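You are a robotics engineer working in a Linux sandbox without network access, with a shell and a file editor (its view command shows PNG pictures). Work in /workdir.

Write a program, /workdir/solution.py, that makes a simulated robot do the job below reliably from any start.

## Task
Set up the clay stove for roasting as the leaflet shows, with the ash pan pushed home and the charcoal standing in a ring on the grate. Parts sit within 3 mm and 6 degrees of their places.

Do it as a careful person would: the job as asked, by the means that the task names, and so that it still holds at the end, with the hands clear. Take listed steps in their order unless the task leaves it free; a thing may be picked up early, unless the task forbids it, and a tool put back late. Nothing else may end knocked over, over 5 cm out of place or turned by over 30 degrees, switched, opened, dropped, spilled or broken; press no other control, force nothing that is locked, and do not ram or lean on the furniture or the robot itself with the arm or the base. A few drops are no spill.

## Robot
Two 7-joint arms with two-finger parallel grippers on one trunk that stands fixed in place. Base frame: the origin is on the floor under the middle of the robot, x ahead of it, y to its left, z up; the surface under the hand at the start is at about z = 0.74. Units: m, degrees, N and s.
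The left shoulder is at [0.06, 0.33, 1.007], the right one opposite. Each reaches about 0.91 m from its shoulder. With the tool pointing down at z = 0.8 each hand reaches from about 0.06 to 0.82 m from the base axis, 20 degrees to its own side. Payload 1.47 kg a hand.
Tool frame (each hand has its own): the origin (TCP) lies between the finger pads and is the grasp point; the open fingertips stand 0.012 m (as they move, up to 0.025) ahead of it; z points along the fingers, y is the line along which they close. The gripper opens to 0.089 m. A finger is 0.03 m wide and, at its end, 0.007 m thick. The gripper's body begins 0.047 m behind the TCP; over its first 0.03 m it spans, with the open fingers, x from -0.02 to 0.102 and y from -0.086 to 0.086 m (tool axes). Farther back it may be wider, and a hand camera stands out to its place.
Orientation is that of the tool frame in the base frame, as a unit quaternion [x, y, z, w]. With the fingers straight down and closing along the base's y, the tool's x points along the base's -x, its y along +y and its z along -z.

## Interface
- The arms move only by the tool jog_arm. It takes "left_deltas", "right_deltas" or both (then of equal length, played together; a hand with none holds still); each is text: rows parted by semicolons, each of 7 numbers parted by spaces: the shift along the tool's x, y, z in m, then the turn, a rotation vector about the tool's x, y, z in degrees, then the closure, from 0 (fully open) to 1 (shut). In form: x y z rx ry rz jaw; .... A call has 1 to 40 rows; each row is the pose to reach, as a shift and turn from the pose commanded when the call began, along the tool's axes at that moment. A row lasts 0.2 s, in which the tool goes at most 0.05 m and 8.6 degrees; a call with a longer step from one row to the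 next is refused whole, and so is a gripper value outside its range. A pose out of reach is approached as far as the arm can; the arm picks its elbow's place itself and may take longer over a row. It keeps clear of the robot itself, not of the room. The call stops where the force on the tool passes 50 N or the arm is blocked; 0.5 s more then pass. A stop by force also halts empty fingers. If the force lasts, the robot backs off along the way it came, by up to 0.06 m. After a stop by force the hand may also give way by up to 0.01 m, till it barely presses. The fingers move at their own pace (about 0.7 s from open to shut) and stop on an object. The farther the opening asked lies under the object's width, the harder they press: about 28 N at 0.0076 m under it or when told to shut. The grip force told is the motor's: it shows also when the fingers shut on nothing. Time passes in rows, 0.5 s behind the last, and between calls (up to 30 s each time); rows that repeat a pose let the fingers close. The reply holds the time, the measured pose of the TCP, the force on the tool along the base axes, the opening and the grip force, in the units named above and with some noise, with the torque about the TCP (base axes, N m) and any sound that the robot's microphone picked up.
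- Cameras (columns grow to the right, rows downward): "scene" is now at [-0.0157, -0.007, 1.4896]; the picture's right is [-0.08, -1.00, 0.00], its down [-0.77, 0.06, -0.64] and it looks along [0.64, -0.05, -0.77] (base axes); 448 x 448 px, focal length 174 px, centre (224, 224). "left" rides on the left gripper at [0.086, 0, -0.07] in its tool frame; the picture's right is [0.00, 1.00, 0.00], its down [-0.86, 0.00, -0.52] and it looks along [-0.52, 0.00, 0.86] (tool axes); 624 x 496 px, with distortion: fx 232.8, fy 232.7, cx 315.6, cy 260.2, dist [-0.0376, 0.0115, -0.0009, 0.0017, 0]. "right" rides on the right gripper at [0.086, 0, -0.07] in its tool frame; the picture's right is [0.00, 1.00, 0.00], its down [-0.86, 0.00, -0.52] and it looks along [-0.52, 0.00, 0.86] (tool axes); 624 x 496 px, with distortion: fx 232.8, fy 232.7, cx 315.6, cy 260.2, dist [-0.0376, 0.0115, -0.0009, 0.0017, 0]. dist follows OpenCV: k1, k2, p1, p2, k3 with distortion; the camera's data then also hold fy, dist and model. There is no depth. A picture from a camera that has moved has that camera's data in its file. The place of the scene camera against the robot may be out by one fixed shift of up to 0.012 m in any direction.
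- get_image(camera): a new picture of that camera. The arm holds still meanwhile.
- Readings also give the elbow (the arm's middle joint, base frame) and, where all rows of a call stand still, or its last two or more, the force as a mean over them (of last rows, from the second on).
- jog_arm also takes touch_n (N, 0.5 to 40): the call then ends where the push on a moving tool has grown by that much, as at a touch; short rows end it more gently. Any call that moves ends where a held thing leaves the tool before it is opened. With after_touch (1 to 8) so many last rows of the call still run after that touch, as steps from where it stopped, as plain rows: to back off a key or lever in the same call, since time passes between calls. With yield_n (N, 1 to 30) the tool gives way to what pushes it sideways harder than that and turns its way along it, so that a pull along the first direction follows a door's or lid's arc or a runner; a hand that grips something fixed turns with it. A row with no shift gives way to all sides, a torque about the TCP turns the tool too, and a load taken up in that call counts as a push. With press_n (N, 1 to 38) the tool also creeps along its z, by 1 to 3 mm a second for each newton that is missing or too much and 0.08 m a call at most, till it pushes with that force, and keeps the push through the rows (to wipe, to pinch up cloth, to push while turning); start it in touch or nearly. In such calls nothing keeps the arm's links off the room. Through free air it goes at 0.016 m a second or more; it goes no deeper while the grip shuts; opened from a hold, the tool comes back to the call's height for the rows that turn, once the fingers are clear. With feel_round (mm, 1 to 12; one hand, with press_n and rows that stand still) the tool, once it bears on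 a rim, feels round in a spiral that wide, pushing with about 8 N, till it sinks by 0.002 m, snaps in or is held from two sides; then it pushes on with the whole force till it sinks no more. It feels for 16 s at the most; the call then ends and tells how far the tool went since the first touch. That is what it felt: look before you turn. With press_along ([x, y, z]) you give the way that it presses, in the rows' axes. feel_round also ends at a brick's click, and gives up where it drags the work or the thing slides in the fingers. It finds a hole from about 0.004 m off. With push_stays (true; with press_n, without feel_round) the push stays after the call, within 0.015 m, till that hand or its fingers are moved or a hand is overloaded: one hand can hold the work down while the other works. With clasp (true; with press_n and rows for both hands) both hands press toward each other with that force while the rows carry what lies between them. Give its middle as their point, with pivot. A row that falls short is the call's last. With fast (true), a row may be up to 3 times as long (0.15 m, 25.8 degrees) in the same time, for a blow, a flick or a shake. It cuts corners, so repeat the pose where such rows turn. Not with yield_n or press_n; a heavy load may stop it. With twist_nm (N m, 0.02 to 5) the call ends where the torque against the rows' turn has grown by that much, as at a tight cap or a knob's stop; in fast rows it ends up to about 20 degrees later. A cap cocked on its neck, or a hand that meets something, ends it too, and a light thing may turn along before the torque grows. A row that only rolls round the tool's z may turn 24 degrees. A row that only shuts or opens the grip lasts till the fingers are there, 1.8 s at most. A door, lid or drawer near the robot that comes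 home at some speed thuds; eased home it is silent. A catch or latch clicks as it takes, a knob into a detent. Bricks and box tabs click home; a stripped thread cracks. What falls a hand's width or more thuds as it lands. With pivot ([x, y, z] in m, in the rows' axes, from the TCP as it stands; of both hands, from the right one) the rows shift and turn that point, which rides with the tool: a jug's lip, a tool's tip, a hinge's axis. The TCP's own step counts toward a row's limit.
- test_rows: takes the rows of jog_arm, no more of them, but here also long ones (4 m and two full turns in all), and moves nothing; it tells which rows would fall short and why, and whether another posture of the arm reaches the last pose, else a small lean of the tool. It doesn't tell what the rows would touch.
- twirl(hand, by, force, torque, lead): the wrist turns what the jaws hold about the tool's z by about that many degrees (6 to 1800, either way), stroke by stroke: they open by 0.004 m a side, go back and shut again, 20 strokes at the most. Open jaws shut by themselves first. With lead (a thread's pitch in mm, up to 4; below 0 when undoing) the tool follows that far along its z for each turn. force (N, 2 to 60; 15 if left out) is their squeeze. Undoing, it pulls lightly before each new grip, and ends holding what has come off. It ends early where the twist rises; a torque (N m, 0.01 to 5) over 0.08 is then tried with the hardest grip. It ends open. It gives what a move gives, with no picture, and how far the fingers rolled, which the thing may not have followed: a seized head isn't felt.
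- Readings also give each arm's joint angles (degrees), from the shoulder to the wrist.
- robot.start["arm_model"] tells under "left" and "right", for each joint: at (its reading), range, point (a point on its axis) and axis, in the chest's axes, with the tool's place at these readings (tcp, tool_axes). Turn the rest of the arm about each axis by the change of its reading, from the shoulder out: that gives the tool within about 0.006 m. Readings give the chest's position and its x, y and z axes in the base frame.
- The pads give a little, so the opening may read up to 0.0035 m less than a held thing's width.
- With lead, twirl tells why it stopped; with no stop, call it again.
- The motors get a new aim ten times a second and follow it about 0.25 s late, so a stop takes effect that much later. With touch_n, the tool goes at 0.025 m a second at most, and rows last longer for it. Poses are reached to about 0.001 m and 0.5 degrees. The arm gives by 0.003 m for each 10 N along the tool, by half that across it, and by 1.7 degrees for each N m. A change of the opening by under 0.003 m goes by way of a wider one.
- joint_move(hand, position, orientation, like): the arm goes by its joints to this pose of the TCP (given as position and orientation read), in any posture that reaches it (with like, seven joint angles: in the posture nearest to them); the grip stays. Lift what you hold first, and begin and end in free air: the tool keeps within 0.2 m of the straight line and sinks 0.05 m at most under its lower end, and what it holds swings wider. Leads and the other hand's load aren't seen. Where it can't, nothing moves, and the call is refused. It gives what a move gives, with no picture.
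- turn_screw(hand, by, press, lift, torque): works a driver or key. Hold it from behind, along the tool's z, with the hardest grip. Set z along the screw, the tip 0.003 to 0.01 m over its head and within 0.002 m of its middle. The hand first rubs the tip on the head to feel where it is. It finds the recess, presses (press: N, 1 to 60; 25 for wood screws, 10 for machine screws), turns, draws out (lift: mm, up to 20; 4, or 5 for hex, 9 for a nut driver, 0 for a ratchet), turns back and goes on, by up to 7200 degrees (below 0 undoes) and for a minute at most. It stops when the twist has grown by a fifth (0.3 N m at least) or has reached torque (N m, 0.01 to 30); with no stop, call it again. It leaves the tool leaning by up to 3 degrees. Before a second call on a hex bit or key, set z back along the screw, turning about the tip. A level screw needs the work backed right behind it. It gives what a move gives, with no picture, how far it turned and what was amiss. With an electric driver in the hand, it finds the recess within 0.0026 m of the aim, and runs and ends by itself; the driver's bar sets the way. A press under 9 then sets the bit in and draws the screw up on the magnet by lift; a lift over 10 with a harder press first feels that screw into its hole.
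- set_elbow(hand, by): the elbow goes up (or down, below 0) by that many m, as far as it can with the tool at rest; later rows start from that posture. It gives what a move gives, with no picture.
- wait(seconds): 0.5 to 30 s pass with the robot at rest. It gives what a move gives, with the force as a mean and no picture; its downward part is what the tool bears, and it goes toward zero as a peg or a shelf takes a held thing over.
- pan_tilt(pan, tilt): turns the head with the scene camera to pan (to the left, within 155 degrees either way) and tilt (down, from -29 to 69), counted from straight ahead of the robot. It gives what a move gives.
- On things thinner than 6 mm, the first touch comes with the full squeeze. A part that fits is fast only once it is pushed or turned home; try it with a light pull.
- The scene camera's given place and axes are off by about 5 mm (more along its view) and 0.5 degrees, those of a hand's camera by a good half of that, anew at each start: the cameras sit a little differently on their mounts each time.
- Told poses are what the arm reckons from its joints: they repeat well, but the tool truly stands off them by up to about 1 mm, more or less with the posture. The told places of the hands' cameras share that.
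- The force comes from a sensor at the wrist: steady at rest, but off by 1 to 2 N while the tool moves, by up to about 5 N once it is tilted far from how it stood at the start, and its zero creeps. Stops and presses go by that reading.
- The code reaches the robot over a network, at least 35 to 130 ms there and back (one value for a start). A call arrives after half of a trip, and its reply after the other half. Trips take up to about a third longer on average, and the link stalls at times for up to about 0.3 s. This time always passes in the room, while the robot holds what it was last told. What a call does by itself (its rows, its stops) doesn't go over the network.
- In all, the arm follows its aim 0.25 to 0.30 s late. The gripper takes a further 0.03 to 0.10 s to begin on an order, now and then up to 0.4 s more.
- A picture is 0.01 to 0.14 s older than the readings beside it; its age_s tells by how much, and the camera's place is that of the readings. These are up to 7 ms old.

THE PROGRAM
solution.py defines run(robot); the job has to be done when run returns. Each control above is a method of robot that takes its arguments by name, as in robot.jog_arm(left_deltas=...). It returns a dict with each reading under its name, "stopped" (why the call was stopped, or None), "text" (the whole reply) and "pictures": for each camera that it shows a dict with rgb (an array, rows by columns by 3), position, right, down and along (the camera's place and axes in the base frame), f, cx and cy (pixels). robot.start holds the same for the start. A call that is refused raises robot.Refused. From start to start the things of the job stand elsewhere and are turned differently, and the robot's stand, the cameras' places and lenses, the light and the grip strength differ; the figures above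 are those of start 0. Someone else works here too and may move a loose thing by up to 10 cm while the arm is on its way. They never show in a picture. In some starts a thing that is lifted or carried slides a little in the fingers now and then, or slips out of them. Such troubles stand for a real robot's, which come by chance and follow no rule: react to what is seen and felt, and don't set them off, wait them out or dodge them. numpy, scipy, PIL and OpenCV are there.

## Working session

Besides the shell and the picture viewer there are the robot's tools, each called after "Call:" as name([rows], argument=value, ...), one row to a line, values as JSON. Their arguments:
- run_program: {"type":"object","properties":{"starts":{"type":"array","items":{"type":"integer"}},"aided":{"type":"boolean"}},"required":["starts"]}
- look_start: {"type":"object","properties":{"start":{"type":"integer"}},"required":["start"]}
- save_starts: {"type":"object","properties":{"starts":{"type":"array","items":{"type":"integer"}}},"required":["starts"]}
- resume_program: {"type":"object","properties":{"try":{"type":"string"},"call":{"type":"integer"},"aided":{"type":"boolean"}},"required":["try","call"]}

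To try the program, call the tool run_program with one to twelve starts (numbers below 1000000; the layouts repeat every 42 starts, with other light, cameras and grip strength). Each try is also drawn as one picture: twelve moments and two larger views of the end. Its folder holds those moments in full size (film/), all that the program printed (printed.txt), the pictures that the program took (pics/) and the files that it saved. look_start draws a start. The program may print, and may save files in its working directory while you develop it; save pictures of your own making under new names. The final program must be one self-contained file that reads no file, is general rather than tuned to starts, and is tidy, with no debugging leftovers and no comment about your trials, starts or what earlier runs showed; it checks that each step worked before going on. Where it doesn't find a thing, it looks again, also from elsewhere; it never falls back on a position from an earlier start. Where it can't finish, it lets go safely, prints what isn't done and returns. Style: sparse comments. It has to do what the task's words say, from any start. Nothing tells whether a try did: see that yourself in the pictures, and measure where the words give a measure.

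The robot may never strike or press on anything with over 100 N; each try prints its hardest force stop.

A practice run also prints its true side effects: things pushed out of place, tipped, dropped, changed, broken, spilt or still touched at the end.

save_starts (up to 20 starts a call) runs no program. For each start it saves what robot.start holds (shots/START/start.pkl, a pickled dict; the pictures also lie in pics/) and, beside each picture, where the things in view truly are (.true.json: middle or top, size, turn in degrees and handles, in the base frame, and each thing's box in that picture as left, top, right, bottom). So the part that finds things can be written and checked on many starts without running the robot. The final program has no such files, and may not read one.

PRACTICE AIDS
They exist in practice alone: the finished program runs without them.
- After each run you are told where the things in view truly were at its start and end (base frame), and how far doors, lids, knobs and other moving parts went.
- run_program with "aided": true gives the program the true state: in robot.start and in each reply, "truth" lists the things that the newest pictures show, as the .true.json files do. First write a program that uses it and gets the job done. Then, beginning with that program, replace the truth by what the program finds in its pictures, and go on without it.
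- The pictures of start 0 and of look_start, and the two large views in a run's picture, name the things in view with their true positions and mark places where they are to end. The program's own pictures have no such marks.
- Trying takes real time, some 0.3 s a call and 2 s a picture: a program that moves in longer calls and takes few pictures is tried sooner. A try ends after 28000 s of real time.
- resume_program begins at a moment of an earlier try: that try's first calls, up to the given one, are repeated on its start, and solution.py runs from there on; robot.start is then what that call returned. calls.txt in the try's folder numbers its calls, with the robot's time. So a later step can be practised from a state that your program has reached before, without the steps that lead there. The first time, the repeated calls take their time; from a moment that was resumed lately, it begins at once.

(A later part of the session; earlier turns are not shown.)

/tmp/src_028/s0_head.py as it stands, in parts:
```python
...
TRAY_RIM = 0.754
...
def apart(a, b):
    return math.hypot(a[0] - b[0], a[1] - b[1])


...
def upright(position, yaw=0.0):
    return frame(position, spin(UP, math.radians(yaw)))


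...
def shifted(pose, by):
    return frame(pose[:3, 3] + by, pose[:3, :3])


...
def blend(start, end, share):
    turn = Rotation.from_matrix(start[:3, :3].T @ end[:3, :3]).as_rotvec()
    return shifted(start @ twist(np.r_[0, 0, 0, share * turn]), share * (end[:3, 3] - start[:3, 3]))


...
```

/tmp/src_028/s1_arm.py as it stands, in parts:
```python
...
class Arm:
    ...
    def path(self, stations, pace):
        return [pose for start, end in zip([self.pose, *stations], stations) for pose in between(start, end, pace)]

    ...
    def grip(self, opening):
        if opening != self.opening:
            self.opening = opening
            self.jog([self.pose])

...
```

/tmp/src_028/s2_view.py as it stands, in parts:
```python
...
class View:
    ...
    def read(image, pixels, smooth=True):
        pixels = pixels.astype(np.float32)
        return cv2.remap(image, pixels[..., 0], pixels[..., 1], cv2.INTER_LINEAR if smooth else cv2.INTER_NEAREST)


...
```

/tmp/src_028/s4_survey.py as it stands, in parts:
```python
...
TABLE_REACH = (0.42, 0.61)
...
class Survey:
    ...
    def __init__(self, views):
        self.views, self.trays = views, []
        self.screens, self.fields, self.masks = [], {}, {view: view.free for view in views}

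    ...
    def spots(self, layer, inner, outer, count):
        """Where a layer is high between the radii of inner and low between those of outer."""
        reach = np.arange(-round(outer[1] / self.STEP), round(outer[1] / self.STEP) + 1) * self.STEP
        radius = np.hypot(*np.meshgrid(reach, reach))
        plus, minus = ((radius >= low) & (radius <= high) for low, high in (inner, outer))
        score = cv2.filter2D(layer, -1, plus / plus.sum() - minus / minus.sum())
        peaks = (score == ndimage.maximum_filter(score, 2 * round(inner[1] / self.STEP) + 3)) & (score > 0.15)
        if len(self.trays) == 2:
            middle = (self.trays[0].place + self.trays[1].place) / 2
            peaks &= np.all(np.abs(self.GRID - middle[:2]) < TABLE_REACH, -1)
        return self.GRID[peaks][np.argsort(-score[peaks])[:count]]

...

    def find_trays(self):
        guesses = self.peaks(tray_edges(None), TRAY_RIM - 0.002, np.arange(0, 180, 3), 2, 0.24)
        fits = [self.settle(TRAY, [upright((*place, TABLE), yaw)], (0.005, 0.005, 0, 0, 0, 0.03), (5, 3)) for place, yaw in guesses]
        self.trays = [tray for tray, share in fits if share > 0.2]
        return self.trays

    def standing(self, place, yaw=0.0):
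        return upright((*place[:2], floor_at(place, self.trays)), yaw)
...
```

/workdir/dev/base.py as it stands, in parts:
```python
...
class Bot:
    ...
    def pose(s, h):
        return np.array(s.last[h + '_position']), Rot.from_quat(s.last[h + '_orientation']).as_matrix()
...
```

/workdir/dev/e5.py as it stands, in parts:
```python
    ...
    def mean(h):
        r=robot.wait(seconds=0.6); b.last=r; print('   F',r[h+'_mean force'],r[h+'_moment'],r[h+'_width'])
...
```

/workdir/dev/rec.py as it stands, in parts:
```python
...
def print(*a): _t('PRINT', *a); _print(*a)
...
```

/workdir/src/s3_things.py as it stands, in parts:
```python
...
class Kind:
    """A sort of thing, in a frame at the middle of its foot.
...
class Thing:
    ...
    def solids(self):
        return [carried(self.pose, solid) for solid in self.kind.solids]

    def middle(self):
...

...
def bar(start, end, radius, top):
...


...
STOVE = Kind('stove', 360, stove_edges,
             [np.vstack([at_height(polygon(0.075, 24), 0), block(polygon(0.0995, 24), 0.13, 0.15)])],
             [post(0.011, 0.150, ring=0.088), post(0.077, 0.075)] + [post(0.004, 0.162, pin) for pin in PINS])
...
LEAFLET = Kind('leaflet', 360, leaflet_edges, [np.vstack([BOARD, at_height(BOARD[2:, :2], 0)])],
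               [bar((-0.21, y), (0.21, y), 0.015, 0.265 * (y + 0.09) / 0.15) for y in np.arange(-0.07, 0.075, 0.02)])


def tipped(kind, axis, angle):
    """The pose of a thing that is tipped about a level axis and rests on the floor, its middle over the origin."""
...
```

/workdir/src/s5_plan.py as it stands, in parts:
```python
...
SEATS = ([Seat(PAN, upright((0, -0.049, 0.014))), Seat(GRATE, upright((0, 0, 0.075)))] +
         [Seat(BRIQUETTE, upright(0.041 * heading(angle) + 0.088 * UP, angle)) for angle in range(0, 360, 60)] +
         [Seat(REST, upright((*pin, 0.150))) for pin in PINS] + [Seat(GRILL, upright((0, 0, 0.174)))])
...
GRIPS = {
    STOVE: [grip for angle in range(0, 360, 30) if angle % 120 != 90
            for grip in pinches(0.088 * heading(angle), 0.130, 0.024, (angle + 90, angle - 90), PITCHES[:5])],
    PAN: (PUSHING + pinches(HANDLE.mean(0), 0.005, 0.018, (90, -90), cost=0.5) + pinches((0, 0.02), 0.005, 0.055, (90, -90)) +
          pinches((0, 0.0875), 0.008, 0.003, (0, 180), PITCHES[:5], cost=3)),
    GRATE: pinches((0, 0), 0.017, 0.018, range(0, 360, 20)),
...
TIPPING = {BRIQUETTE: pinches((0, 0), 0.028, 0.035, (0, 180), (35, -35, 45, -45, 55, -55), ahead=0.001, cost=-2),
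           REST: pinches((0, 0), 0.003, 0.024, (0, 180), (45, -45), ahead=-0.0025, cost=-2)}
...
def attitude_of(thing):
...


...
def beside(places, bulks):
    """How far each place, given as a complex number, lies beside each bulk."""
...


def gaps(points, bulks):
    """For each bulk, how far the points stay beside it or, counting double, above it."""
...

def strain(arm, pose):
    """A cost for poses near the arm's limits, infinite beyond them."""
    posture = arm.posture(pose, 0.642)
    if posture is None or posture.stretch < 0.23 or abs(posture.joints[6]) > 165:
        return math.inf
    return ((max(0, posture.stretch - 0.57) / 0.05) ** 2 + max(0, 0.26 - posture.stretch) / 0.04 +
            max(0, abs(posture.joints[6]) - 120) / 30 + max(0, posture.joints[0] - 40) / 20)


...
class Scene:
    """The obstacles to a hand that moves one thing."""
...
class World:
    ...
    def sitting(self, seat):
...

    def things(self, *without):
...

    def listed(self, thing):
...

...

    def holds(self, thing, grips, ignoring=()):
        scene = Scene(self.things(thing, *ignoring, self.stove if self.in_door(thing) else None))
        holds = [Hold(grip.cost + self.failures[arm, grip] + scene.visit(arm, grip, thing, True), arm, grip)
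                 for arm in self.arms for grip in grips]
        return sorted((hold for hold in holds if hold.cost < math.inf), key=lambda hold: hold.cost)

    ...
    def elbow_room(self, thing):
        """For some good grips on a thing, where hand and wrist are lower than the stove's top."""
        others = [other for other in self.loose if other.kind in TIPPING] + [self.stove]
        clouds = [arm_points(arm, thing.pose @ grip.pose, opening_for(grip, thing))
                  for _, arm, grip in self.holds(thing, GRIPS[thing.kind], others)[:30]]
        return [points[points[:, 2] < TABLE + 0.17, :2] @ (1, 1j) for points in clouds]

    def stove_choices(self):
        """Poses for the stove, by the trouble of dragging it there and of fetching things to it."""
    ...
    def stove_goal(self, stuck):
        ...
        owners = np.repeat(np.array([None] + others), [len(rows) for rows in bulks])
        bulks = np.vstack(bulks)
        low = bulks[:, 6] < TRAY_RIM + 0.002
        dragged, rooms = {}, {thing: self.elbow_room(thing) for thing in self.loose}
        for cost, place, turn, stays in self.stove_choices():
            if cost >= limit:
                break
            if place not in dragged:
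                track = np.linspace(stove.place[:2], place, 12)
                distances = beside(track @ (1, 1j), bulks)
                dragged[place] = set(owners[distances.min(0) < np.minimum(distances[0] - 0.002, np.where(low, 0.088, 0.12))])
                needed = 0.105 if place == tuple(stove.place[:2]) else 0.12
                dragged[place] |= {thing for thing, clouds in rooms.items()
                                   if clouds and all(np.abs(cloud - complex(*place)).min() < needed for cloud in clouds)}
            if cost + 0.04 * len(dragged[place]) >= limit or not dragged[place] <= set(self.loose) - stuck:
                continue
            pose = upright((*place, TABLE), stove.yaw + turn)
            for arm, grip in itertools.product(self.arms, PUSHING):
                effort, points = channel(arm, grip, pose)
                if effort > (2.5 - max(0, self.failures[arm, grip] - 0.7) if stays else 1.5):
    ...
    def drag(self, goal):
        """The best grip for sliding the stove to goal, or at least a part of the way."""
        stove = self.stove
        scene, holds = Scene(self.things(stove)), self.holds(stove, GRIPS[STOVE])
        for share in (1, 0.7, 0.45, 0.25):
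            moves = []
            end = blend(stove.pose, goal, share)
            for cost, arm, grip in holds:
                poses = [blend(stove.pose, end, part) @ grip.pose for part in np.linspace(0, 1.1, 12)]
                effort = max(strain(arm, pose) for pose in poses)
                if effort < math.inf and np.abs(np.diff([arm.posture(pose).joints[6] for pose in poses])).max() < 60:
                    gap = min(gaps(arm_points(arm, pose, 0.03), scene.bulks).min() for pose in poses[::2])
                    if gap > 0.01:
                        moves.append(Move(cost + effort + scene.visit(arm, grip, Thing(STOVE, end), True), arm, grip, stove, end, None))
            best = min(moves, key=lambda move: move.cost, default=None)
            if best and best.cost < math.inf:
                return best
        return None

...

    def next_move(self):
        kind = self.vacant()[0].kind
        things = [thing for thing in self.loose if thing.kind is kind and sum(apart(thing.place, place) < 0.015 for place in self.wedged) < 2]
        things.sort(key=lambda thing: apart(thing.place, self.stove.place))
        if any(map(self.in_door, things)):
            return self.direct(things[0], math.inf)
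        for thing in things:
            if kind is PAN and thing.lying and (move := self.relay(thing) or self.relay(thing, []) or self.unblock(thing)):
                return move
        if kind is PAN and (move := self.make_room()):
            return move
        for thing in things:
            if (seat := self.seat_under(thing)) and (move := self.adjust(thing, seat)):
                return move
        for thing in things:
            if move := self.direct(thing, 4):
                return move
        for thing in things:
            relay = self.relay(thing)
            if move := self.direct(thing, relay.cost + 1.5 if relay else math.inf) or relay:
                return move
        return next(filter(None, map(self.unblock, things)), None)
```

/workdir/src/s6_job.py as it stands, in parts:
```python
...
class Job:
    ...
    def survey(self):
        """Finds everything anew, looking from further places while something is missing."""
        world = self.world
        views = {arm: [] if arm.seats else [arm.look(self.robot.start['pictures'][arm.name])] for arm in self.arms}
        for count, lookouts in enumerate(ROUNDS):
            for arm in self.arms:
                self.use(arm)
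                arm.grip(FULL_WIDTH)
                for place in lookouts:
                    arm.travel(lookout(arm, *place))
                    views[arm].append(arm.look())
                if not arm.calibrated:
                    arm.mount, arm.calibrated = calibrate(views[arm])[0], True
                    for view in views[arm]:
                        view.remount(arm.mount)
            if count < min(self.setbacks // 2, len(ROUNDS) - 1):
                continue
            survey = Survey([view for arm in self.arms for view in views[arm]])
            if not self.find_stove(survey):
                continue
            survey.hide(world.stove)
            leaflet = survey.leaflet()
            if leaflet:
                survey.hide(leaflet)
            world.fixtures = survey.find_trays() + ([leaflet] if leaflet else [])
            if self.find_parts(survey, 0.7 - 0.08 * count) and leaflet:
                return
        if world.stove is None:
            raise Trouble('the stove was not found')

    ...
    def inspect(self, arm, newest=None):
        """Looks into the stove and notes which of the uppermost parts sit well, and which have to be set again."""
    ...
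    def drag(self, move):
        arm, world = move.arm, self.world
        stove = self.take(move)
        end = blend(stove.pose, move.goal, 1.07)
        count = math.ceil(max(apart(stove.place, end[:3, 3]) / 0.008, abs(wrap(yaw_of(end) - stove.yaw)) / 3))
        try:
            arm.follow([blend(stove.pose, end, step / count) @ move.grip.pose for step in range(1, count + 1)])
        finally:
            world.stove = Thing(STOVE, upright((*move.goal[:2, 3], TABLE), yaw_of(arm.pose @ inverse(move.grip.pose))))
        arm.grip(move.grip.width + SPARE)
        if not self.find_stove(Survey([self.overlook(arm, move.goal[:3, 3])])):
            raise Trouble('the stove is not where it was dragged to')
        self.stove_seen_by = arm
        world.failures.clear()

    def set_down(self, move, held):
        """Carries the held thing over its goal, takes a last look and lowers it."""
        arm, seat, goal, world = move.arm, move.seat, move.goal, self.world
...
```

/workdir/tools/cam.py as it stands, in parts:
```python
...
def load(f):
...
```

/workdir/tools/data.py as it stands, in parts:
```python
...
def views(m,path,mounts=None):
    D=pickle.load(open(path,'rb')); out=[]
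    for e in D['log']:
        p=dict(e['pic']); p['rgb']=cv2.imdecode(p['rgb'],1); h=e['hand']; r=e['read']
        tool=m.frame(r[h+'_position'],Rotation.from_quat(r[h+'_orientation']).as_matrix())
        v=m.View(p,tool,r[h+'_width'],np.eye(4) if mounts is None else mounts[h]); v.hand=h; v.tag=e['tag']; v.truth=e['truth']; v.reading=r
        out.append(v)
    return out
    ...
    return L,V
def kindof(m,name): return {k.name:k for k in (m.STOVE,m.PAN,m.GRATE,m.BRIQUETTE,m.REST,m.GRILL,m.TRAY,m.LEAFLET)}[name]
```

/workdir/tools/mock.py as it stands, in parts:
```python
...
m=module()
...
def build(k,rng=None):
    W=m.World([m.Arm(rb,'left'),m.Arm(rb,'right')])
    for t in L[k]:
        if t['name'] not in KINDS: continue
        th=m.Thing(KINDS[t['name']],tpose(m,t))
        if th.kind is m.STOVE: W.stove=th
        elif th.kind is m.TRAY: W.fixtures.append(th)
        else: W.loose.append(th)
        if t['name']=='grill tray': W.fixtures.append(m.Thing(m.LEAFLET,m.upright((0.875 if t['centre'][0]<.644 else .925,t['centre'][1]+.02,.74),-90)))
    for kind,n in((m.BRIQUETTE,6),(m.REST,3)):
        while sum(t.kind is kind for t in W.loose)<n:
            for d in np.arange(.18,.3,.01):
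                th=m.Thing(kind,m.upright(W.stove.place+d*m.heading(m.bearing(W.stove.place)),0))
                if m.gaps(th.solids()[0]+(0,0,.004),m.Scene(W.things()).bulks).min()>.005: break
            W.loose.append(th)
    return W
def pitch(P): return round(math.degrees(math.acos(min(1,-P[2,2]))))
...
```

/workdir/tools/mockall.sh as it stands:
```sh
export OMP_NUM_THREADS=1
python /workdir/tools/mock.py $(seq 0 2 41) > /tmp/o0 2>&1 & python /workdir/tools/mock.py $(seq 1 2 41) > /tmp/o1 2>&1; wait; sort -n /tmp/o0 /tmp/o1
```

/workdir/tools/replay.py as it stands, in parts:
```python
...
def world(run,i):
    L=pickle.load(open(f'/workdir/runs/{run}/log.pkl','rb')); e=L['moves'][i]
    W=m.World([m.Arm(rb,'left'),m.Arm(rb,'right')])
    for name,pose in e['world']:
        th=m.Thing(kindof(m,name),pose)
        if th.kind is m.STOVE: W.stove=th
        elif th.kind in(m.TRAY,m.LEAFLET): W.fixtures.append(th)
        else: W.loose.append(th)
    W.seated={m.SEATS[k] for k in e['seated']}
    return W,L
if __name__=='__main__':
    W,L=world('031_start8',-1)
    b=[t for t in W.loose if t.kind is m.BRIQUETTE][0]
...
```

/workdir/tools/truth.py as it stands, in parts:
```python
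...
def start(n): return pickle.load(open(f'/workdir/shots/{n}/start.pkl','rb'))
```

```bash
cd /workdir && python - <<'EOF'
import sys,json,re; sys.path.insert(0,'tools')
from data import *
ims=[]
for r in ['031_start8','031_start5','028_start60','028_start125','028_start20','027_start36','027_start2','027_start30','028_start14']:
    c=json.load(open(f'runs/{r}/pics/000_scene.json')); im=cv2.imread(f'runs/{r}/pics/000_scene.png')
    l=[x for x in open(f'runs/{r}/trace.txt') if 'SURVEY' in x][0]
    T=np.array([[float(a),float(b)] for a,b in re.findall(r'tray\(([-\d.]+),([-\d.]+)',l)]); mid=T.mean(0)
    im=cv2.resize(im,None,fx=2,fy=2,interpolation=cv2.INTER_CUBIC)
    def px(p):
        d=np.array(p)-c['position']; z=d@c['along']; return (int(2*(c['cx']+c['f']*(d@c['right'])/z)),int(2*(c['cy']+c['f']*(d@c['down'])/z)))
    x,y=mid+(-.41,.616)
    for a,b in (((x,y,.9),(x,y+.3,.9)),((x,y,.9),(x-.3,y,.9))): cv2.line(im,px(a),px(b),(0,0,255),1)
    cv2.putText(im,f'{r} {mid.round(2)}',(5,370),0,.55,(0,255,255),1)
    ims.append(im[350:720,:440])
cv2.imwrite('v/cab.png',np.vstack([np.hstack(ims[i:i+3]) for i in (0,3,6)]))
EOF
```

```text
(no output)
```

View /workdir/v/cab.png

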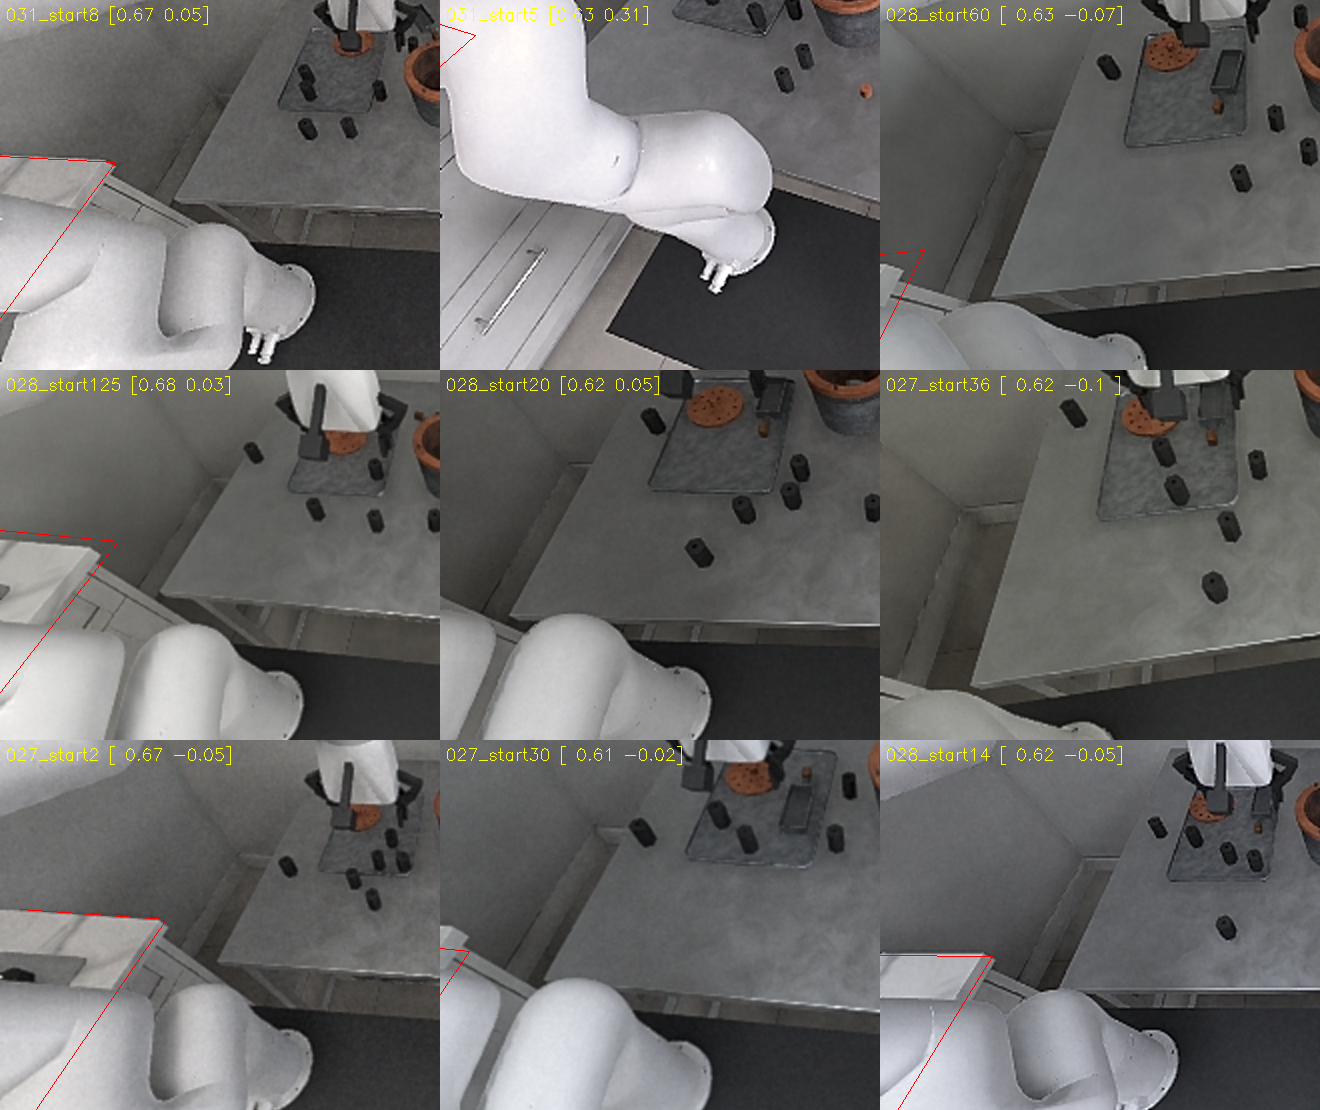

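```bash
cd /workdir && python - <<'EOF'
p='src/s3_things.py'; s=open(p).read()
s=s.replace('''for y in np.arange(-0.07, 0.075, 0.02)])
''','''for y in np.arange(-0.07, 0.075, 0.02)])
# Beside the table; its frame lies midway between the trays.
CABINET = Kind('cabinet', 360, None, [], [bar((-0.47, 0.67), (-0.47, 1.2), 0.09, 0.17)])
''')
open(p,'w').write(s)

p='src/s4_survey.py'; s=open(p).read()
old=s[s.index("        if len(self.trays) == 2:\n            middle"):s.index("        return self.GRID[peaks]")]
s=s.replace(old,'''        if self.middle is not None:
            peaks &= np.all(np.abs(self.GRID - self.middle[:2]) < TABLE_REACH, -1)
''')
s=s.replace("        self.views, self.trays = views, []\n","        self.views, self.trays, self.middle = views, [], None\n")
s=s.replace("    def find_trays(self):\n",'    def furniture(self):\n')
s=s.replace('''        return self.trays

''','''        if len(self.trays) < 2:
            return self.trays
        self.middle = (self.trays[0].place + self.trays[1].place) / 2
        return self.trays + [Thing(CABINET, upright(self.middle))]

''')
open(p,'w').write(s)

p='src/s5_plan.py'; s=open(p).read()
s=s.replace('''def strain(arm, pose):''','''def swept(start, end, bulks):
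    """Which bulks are in the way of the stove as it slides from start to end."""
    distances = beside(np.linspace(start[:2], end[:2], 12) @ (1, 1j), bulks)
    return distances.min(0) < np.minimum(distances[0] - 0.002, np.where(bulks[:, 6] < TRAY_RIM + 0.002, 0.088, 0.12))


def strain(arm, pose):''')
old=s[s.index("                track = np.linspace(stove.place[:2], place, 12)"):s.index("                needed = 0.105")]
s=s.replace(old,"                dragged[place] = set(owners[swept(stove.place, place, bulks)])\n")
s=s.replace("for _, arm, grip in self.holds(thing, GRIPS[thing.kind], others)[:30]]","for _, arm, grip in self.holds(thing, attitude_of(thing).shifting, others)[:30]]")
s=s.replace('''    def holds(self, thing, grips, ignoring=()):
''','''    def under_rim(self, thing):
        return (thing.kind in TIPPING and thing.place[2] < TRAY_RIM + 0.03 and
                min(apart(corner, self.stove.place) for corner in thing.solids()[0]) < 0.101)

    def holds(self, thing, grips, ignoring=()):
        if self.stove not in ignoring and self.under_rim(thing):
            return []
''')
s=s.replace('''        scene, holds = Scene(self.things(stove)), self.holds(stove, GRIPS[STOVE])
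''','''        scene, holds = Scene(self.fixtures + self.loose), self.holds(stove, GRIPS[STOVE])
''')
s=s.replace('''    def next_move(self):''','''    def step_aside(self, thing):
        """The easiest drag of the stove, with what is in it, away from a small thing that it keeps the hands from."""
        stove, bulks = self.stove, Scene(self.fixtures + self.loose).bulks[1:]
        rooms = [np.r_[thing.solids()[0][:, :2] @ (1, 1j), cloud] for cloud in self.elbow_room(thing)]
        if thing.kind not in TIPPING or any(np.abs(room - complex(*stove.place[:2])).min() > 0.12 for room in rooms):
            return None
        handle = self.sitting(SEATS[0]).solids()[1]
        for _, place, turn, _ in self.stove_choices():
            shift = np.r_[place - stove.place[:2], 0]
            if turn == 0 and any(np.abs(room - complex(*place)).min() > 0.14 for room in rooms):
                track = np.linspace(handle, handle + shift, 12).reshape(-1, 3)
                if not swept(stove.place, place, bulks).any() and gaps(track, bulks).min() > 0.004:
                    if move := self.drag(shifted(stove.pose, shift)):
                        return move
        return None

    def next_move(self):''')
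s=s.replace('''        return next(filter(None, map(self.unblock, things)), None)''','''        return next(filter(None, (way(thing) for way in (self.unblock, self.step_aside) for thing in things)), None)''')
open(p,'w').write(s)

p='src/s6_job.py'; s=open(p).read()
s=s.replace("survey.find_trays()","survey.furniture()")
s=s.replace('''        self.stove_seen_by = arm
        world.failures.clear()
''','''        self.stove_seen_by = arm
        world.failures.clear()
        if self.tried:
            self.inspect(arm)
''')
open(p,'w').write(s)

p='tools/mock.py'; s=open(p).read()
s=s.replace("    for kind,n in((m.BRIQUETTE,6)","    T=[t for t in W.fixtures if t.kind is m.TRAY]\n    if len(T)==2: W.fixtures.append(m.Thing(m.CABINET,m.upright((T[0].place+T[1].place)/2)))\n    for kind,n in((m.BRIQUETTE,6)")
open(p,'w').write(s)
p='tools/data.py'; s=open(p).read()
s=s.replace("m.TRAY,m.LEAFLET)}","m.TRAY,m.LEAFLET,m.CABINET)}"); open(p,'w').write(s)
p='tools/replay.py'; s=open(p).read()
s=s.replace("in(m.TRAY,m.LEAFLET)","in(m.TRAY,m.LEAFLET,m.CABINET)"); open(p,'w').write(s)
EOF
grep -n "find_trays\|\.solids()" src/*.py tools/*.py | cut -c1-170
python - <<'EOF'
import sys; sys.path.insert(0,'/workdir/tools')
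from replay import *
def go(W,n=14):
    for i in range(n):
        if not any(t.kind is m.BRIQUETTE for t in W.loose): break
        t=time.time(); mv=W.next_move()
        if not mv: print('STUCK'); break
        print(mv.thing.kind.name,mv.arm.name,mv.thing.place.round(3),'->',mv.goal[:3,3].round(3),pitch(mv.thing.pose@mv.grip.pose),round(mv.cost,1),f'{time.time()-t:.1f}s')
        if mv.thing.kind is m.STOVE: W.stove=m.Thing(m.STOVE,m.blend(W.stove.pose,mv.goal,.85)); continue
        W.loose.remove(W.listed(mv.thing))
        if mv.seat: W.seated.add(mv.seat)
        else: W.loose.append(m.Thing(mv.thing.kind,mv.goal))
go(world('031_start8',-1)[0]); print(); go(world('031_start35',10)[0],20)
EOF
```

```text
src/s3_things.py:40:        return self.solids()[0].mean(0)
src/s3_things.py:43:        return np.vstack(self.solids())[:, 2].max()
src/s3_things.py:180:    masks = [view.free & (1 - view.cover([solid for screen in screens for solid in screen.solids()])) for view in views]
src/s4_survey.py:28:        self.masks = {view: mask & (1 - view.cover(thing.solids())) for view, mask in self.masks.items()}
src/s5_plan.py:76:    for solid in Thing(kind, pose).solids():
src/s5_plan.py:204:                    points = np.vstack([points, thing.solids()[0] + station[:3, 3] - pose[:3, 3]])
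src/s5_plan.py:220:    points = [np.vstack([arm_points(arm, pan @ grip.pose, grip.width + PLAY), *Thing(PAN, pan).solids()]) for pan in pans]
src/s5_plan.py:275:                min(apart(corner, self.stove.place) for corner in thing.solids()[0]) < 0.101)
src/s5_plan.py:474:        rooms = [np.r_[thing.solids()[0][:, :2] @ (1, 1j), cloud] for cloud in self.elbow_room(thing)]
src/s5_plan.py:477:        handle = self.sitting(SEATS[0]).solids()[1]
tools/flip.py:9:        pts=np.vstack([np.linspace(s,s.mean(0),4).reshape(-1,3) for s in th.solids()]); pts[:,2]=.75
tools/lay.py:18:            pts=np.vstack([np.linspace(s,s.mean(0),4).reshape(-1,3) for s in th.solids()]); pts[:,2]=.75
tools/mock.py:23:                if m.gaps(th.solids()[0]+(0,0,.004),m.Scene(W.things()).bulks).min()>.005: break
tools/replay.py:29:                print(i,'nearest corner',min(m.apart(p,W.stove.place) for p in b.solids()[0]))
stove right [0.546 0.044 0.74 ] -> [0.53 0.   0.74] 0 0.0 0.6s
briquette left [0.599 0.144 0.755] -> [0.705 0.115 0.755] 15 2.1 0.2s
briquette left [0.705 0.115 0.755] -> [0.705 0.118 0.74 ] 55 2.9 0.1s
briquette left [0.705 0.118 0.74 ] -> [ 0.554 -0.028  0.828] 0 2.0 0.1s

briquette left [0.46  0.352 0.76 ] -> [0.38  0.345 0.74 ] 45 2.7 0.1s
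briquette left [0.38  0.345 0.74 ] -> [0.512 0.097 0.828] 0 1.0 0.1s
briquette left [0.534 0.461 0.755] -> [0.555 0.395 0.745] 45 2.3 0.1s
briquette left [0.555 0.395 0.745] -> [0.452 0.059 0.828] 0 0.7 0.1s
briquette left [0.324 0.447 0.755] -> [0.38  0.293 0.755] 15 2.1 0.1s
briquette left [0.38  0.293 0.755] -> [0.38  0.295 0.74 ] 55 2.7 0.1s
briquette left [0.38  0.295 0.74 ] -> [0.471 0.096 0.828] 0 1.8 0.1s
briquette left [0.376 0.482 0.755] -> [0.38  0.345 0.74 ] 45 3.6 0.0s
briquette left [0.38  0.345 0.74 ] -> [0.474 0.025 0.828] 0 1.9 0.1s
stove left [0.493 0.061 0.74 ] -> [0.53  0.015 0.74 ] 0 0.1 0.5s
briquette left [0.448 0.198 0.755] -> [0.405 0.193 0.755] 15 2.6 0.1s
briquette left [0.405 0.193 0.755] -> [0.405 0.195 0.74 ] 55 2.6 0.0s
briquette left [0.405 0.195 0.74 ] -> [0.565 0.023 0.828] 0 1.6 0.1s
```

```bash
cd /workdir; ls; wc -l src/*.py; cat tools/build.sh; cat tools/mockall.sh
```

```text
dev
pics
runs
shots
solution.py
src
start0
tools
v
  155 src/s0_head.py
  168 src/s1_arm.py
  199 src/s2_view.py
  196 src/s3_things.py
  227 src/s4_survey.py
  508 src/s5_plan.py
  370 src/s6_job.py
 1823 total
cd /workdir
if [ "$1" = final ]; then cat src/s*.py > solution.py; else cat src/s*.py dev/rec.py > solution.py; fi
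python -c "import solution" && rm -rf __pycache__ && wc -l solution.py
export OMP_NUM_THREADS=1
python /workdir/tools/mock.py $(seq 0 2 41) > /tmp/o0 2>&1 & python /workdir/tools/mock.py $(seq 1 2 41) > /tmp/o1 2>&1; wait; sort -n /tmp/o0 /tmp/o1
```

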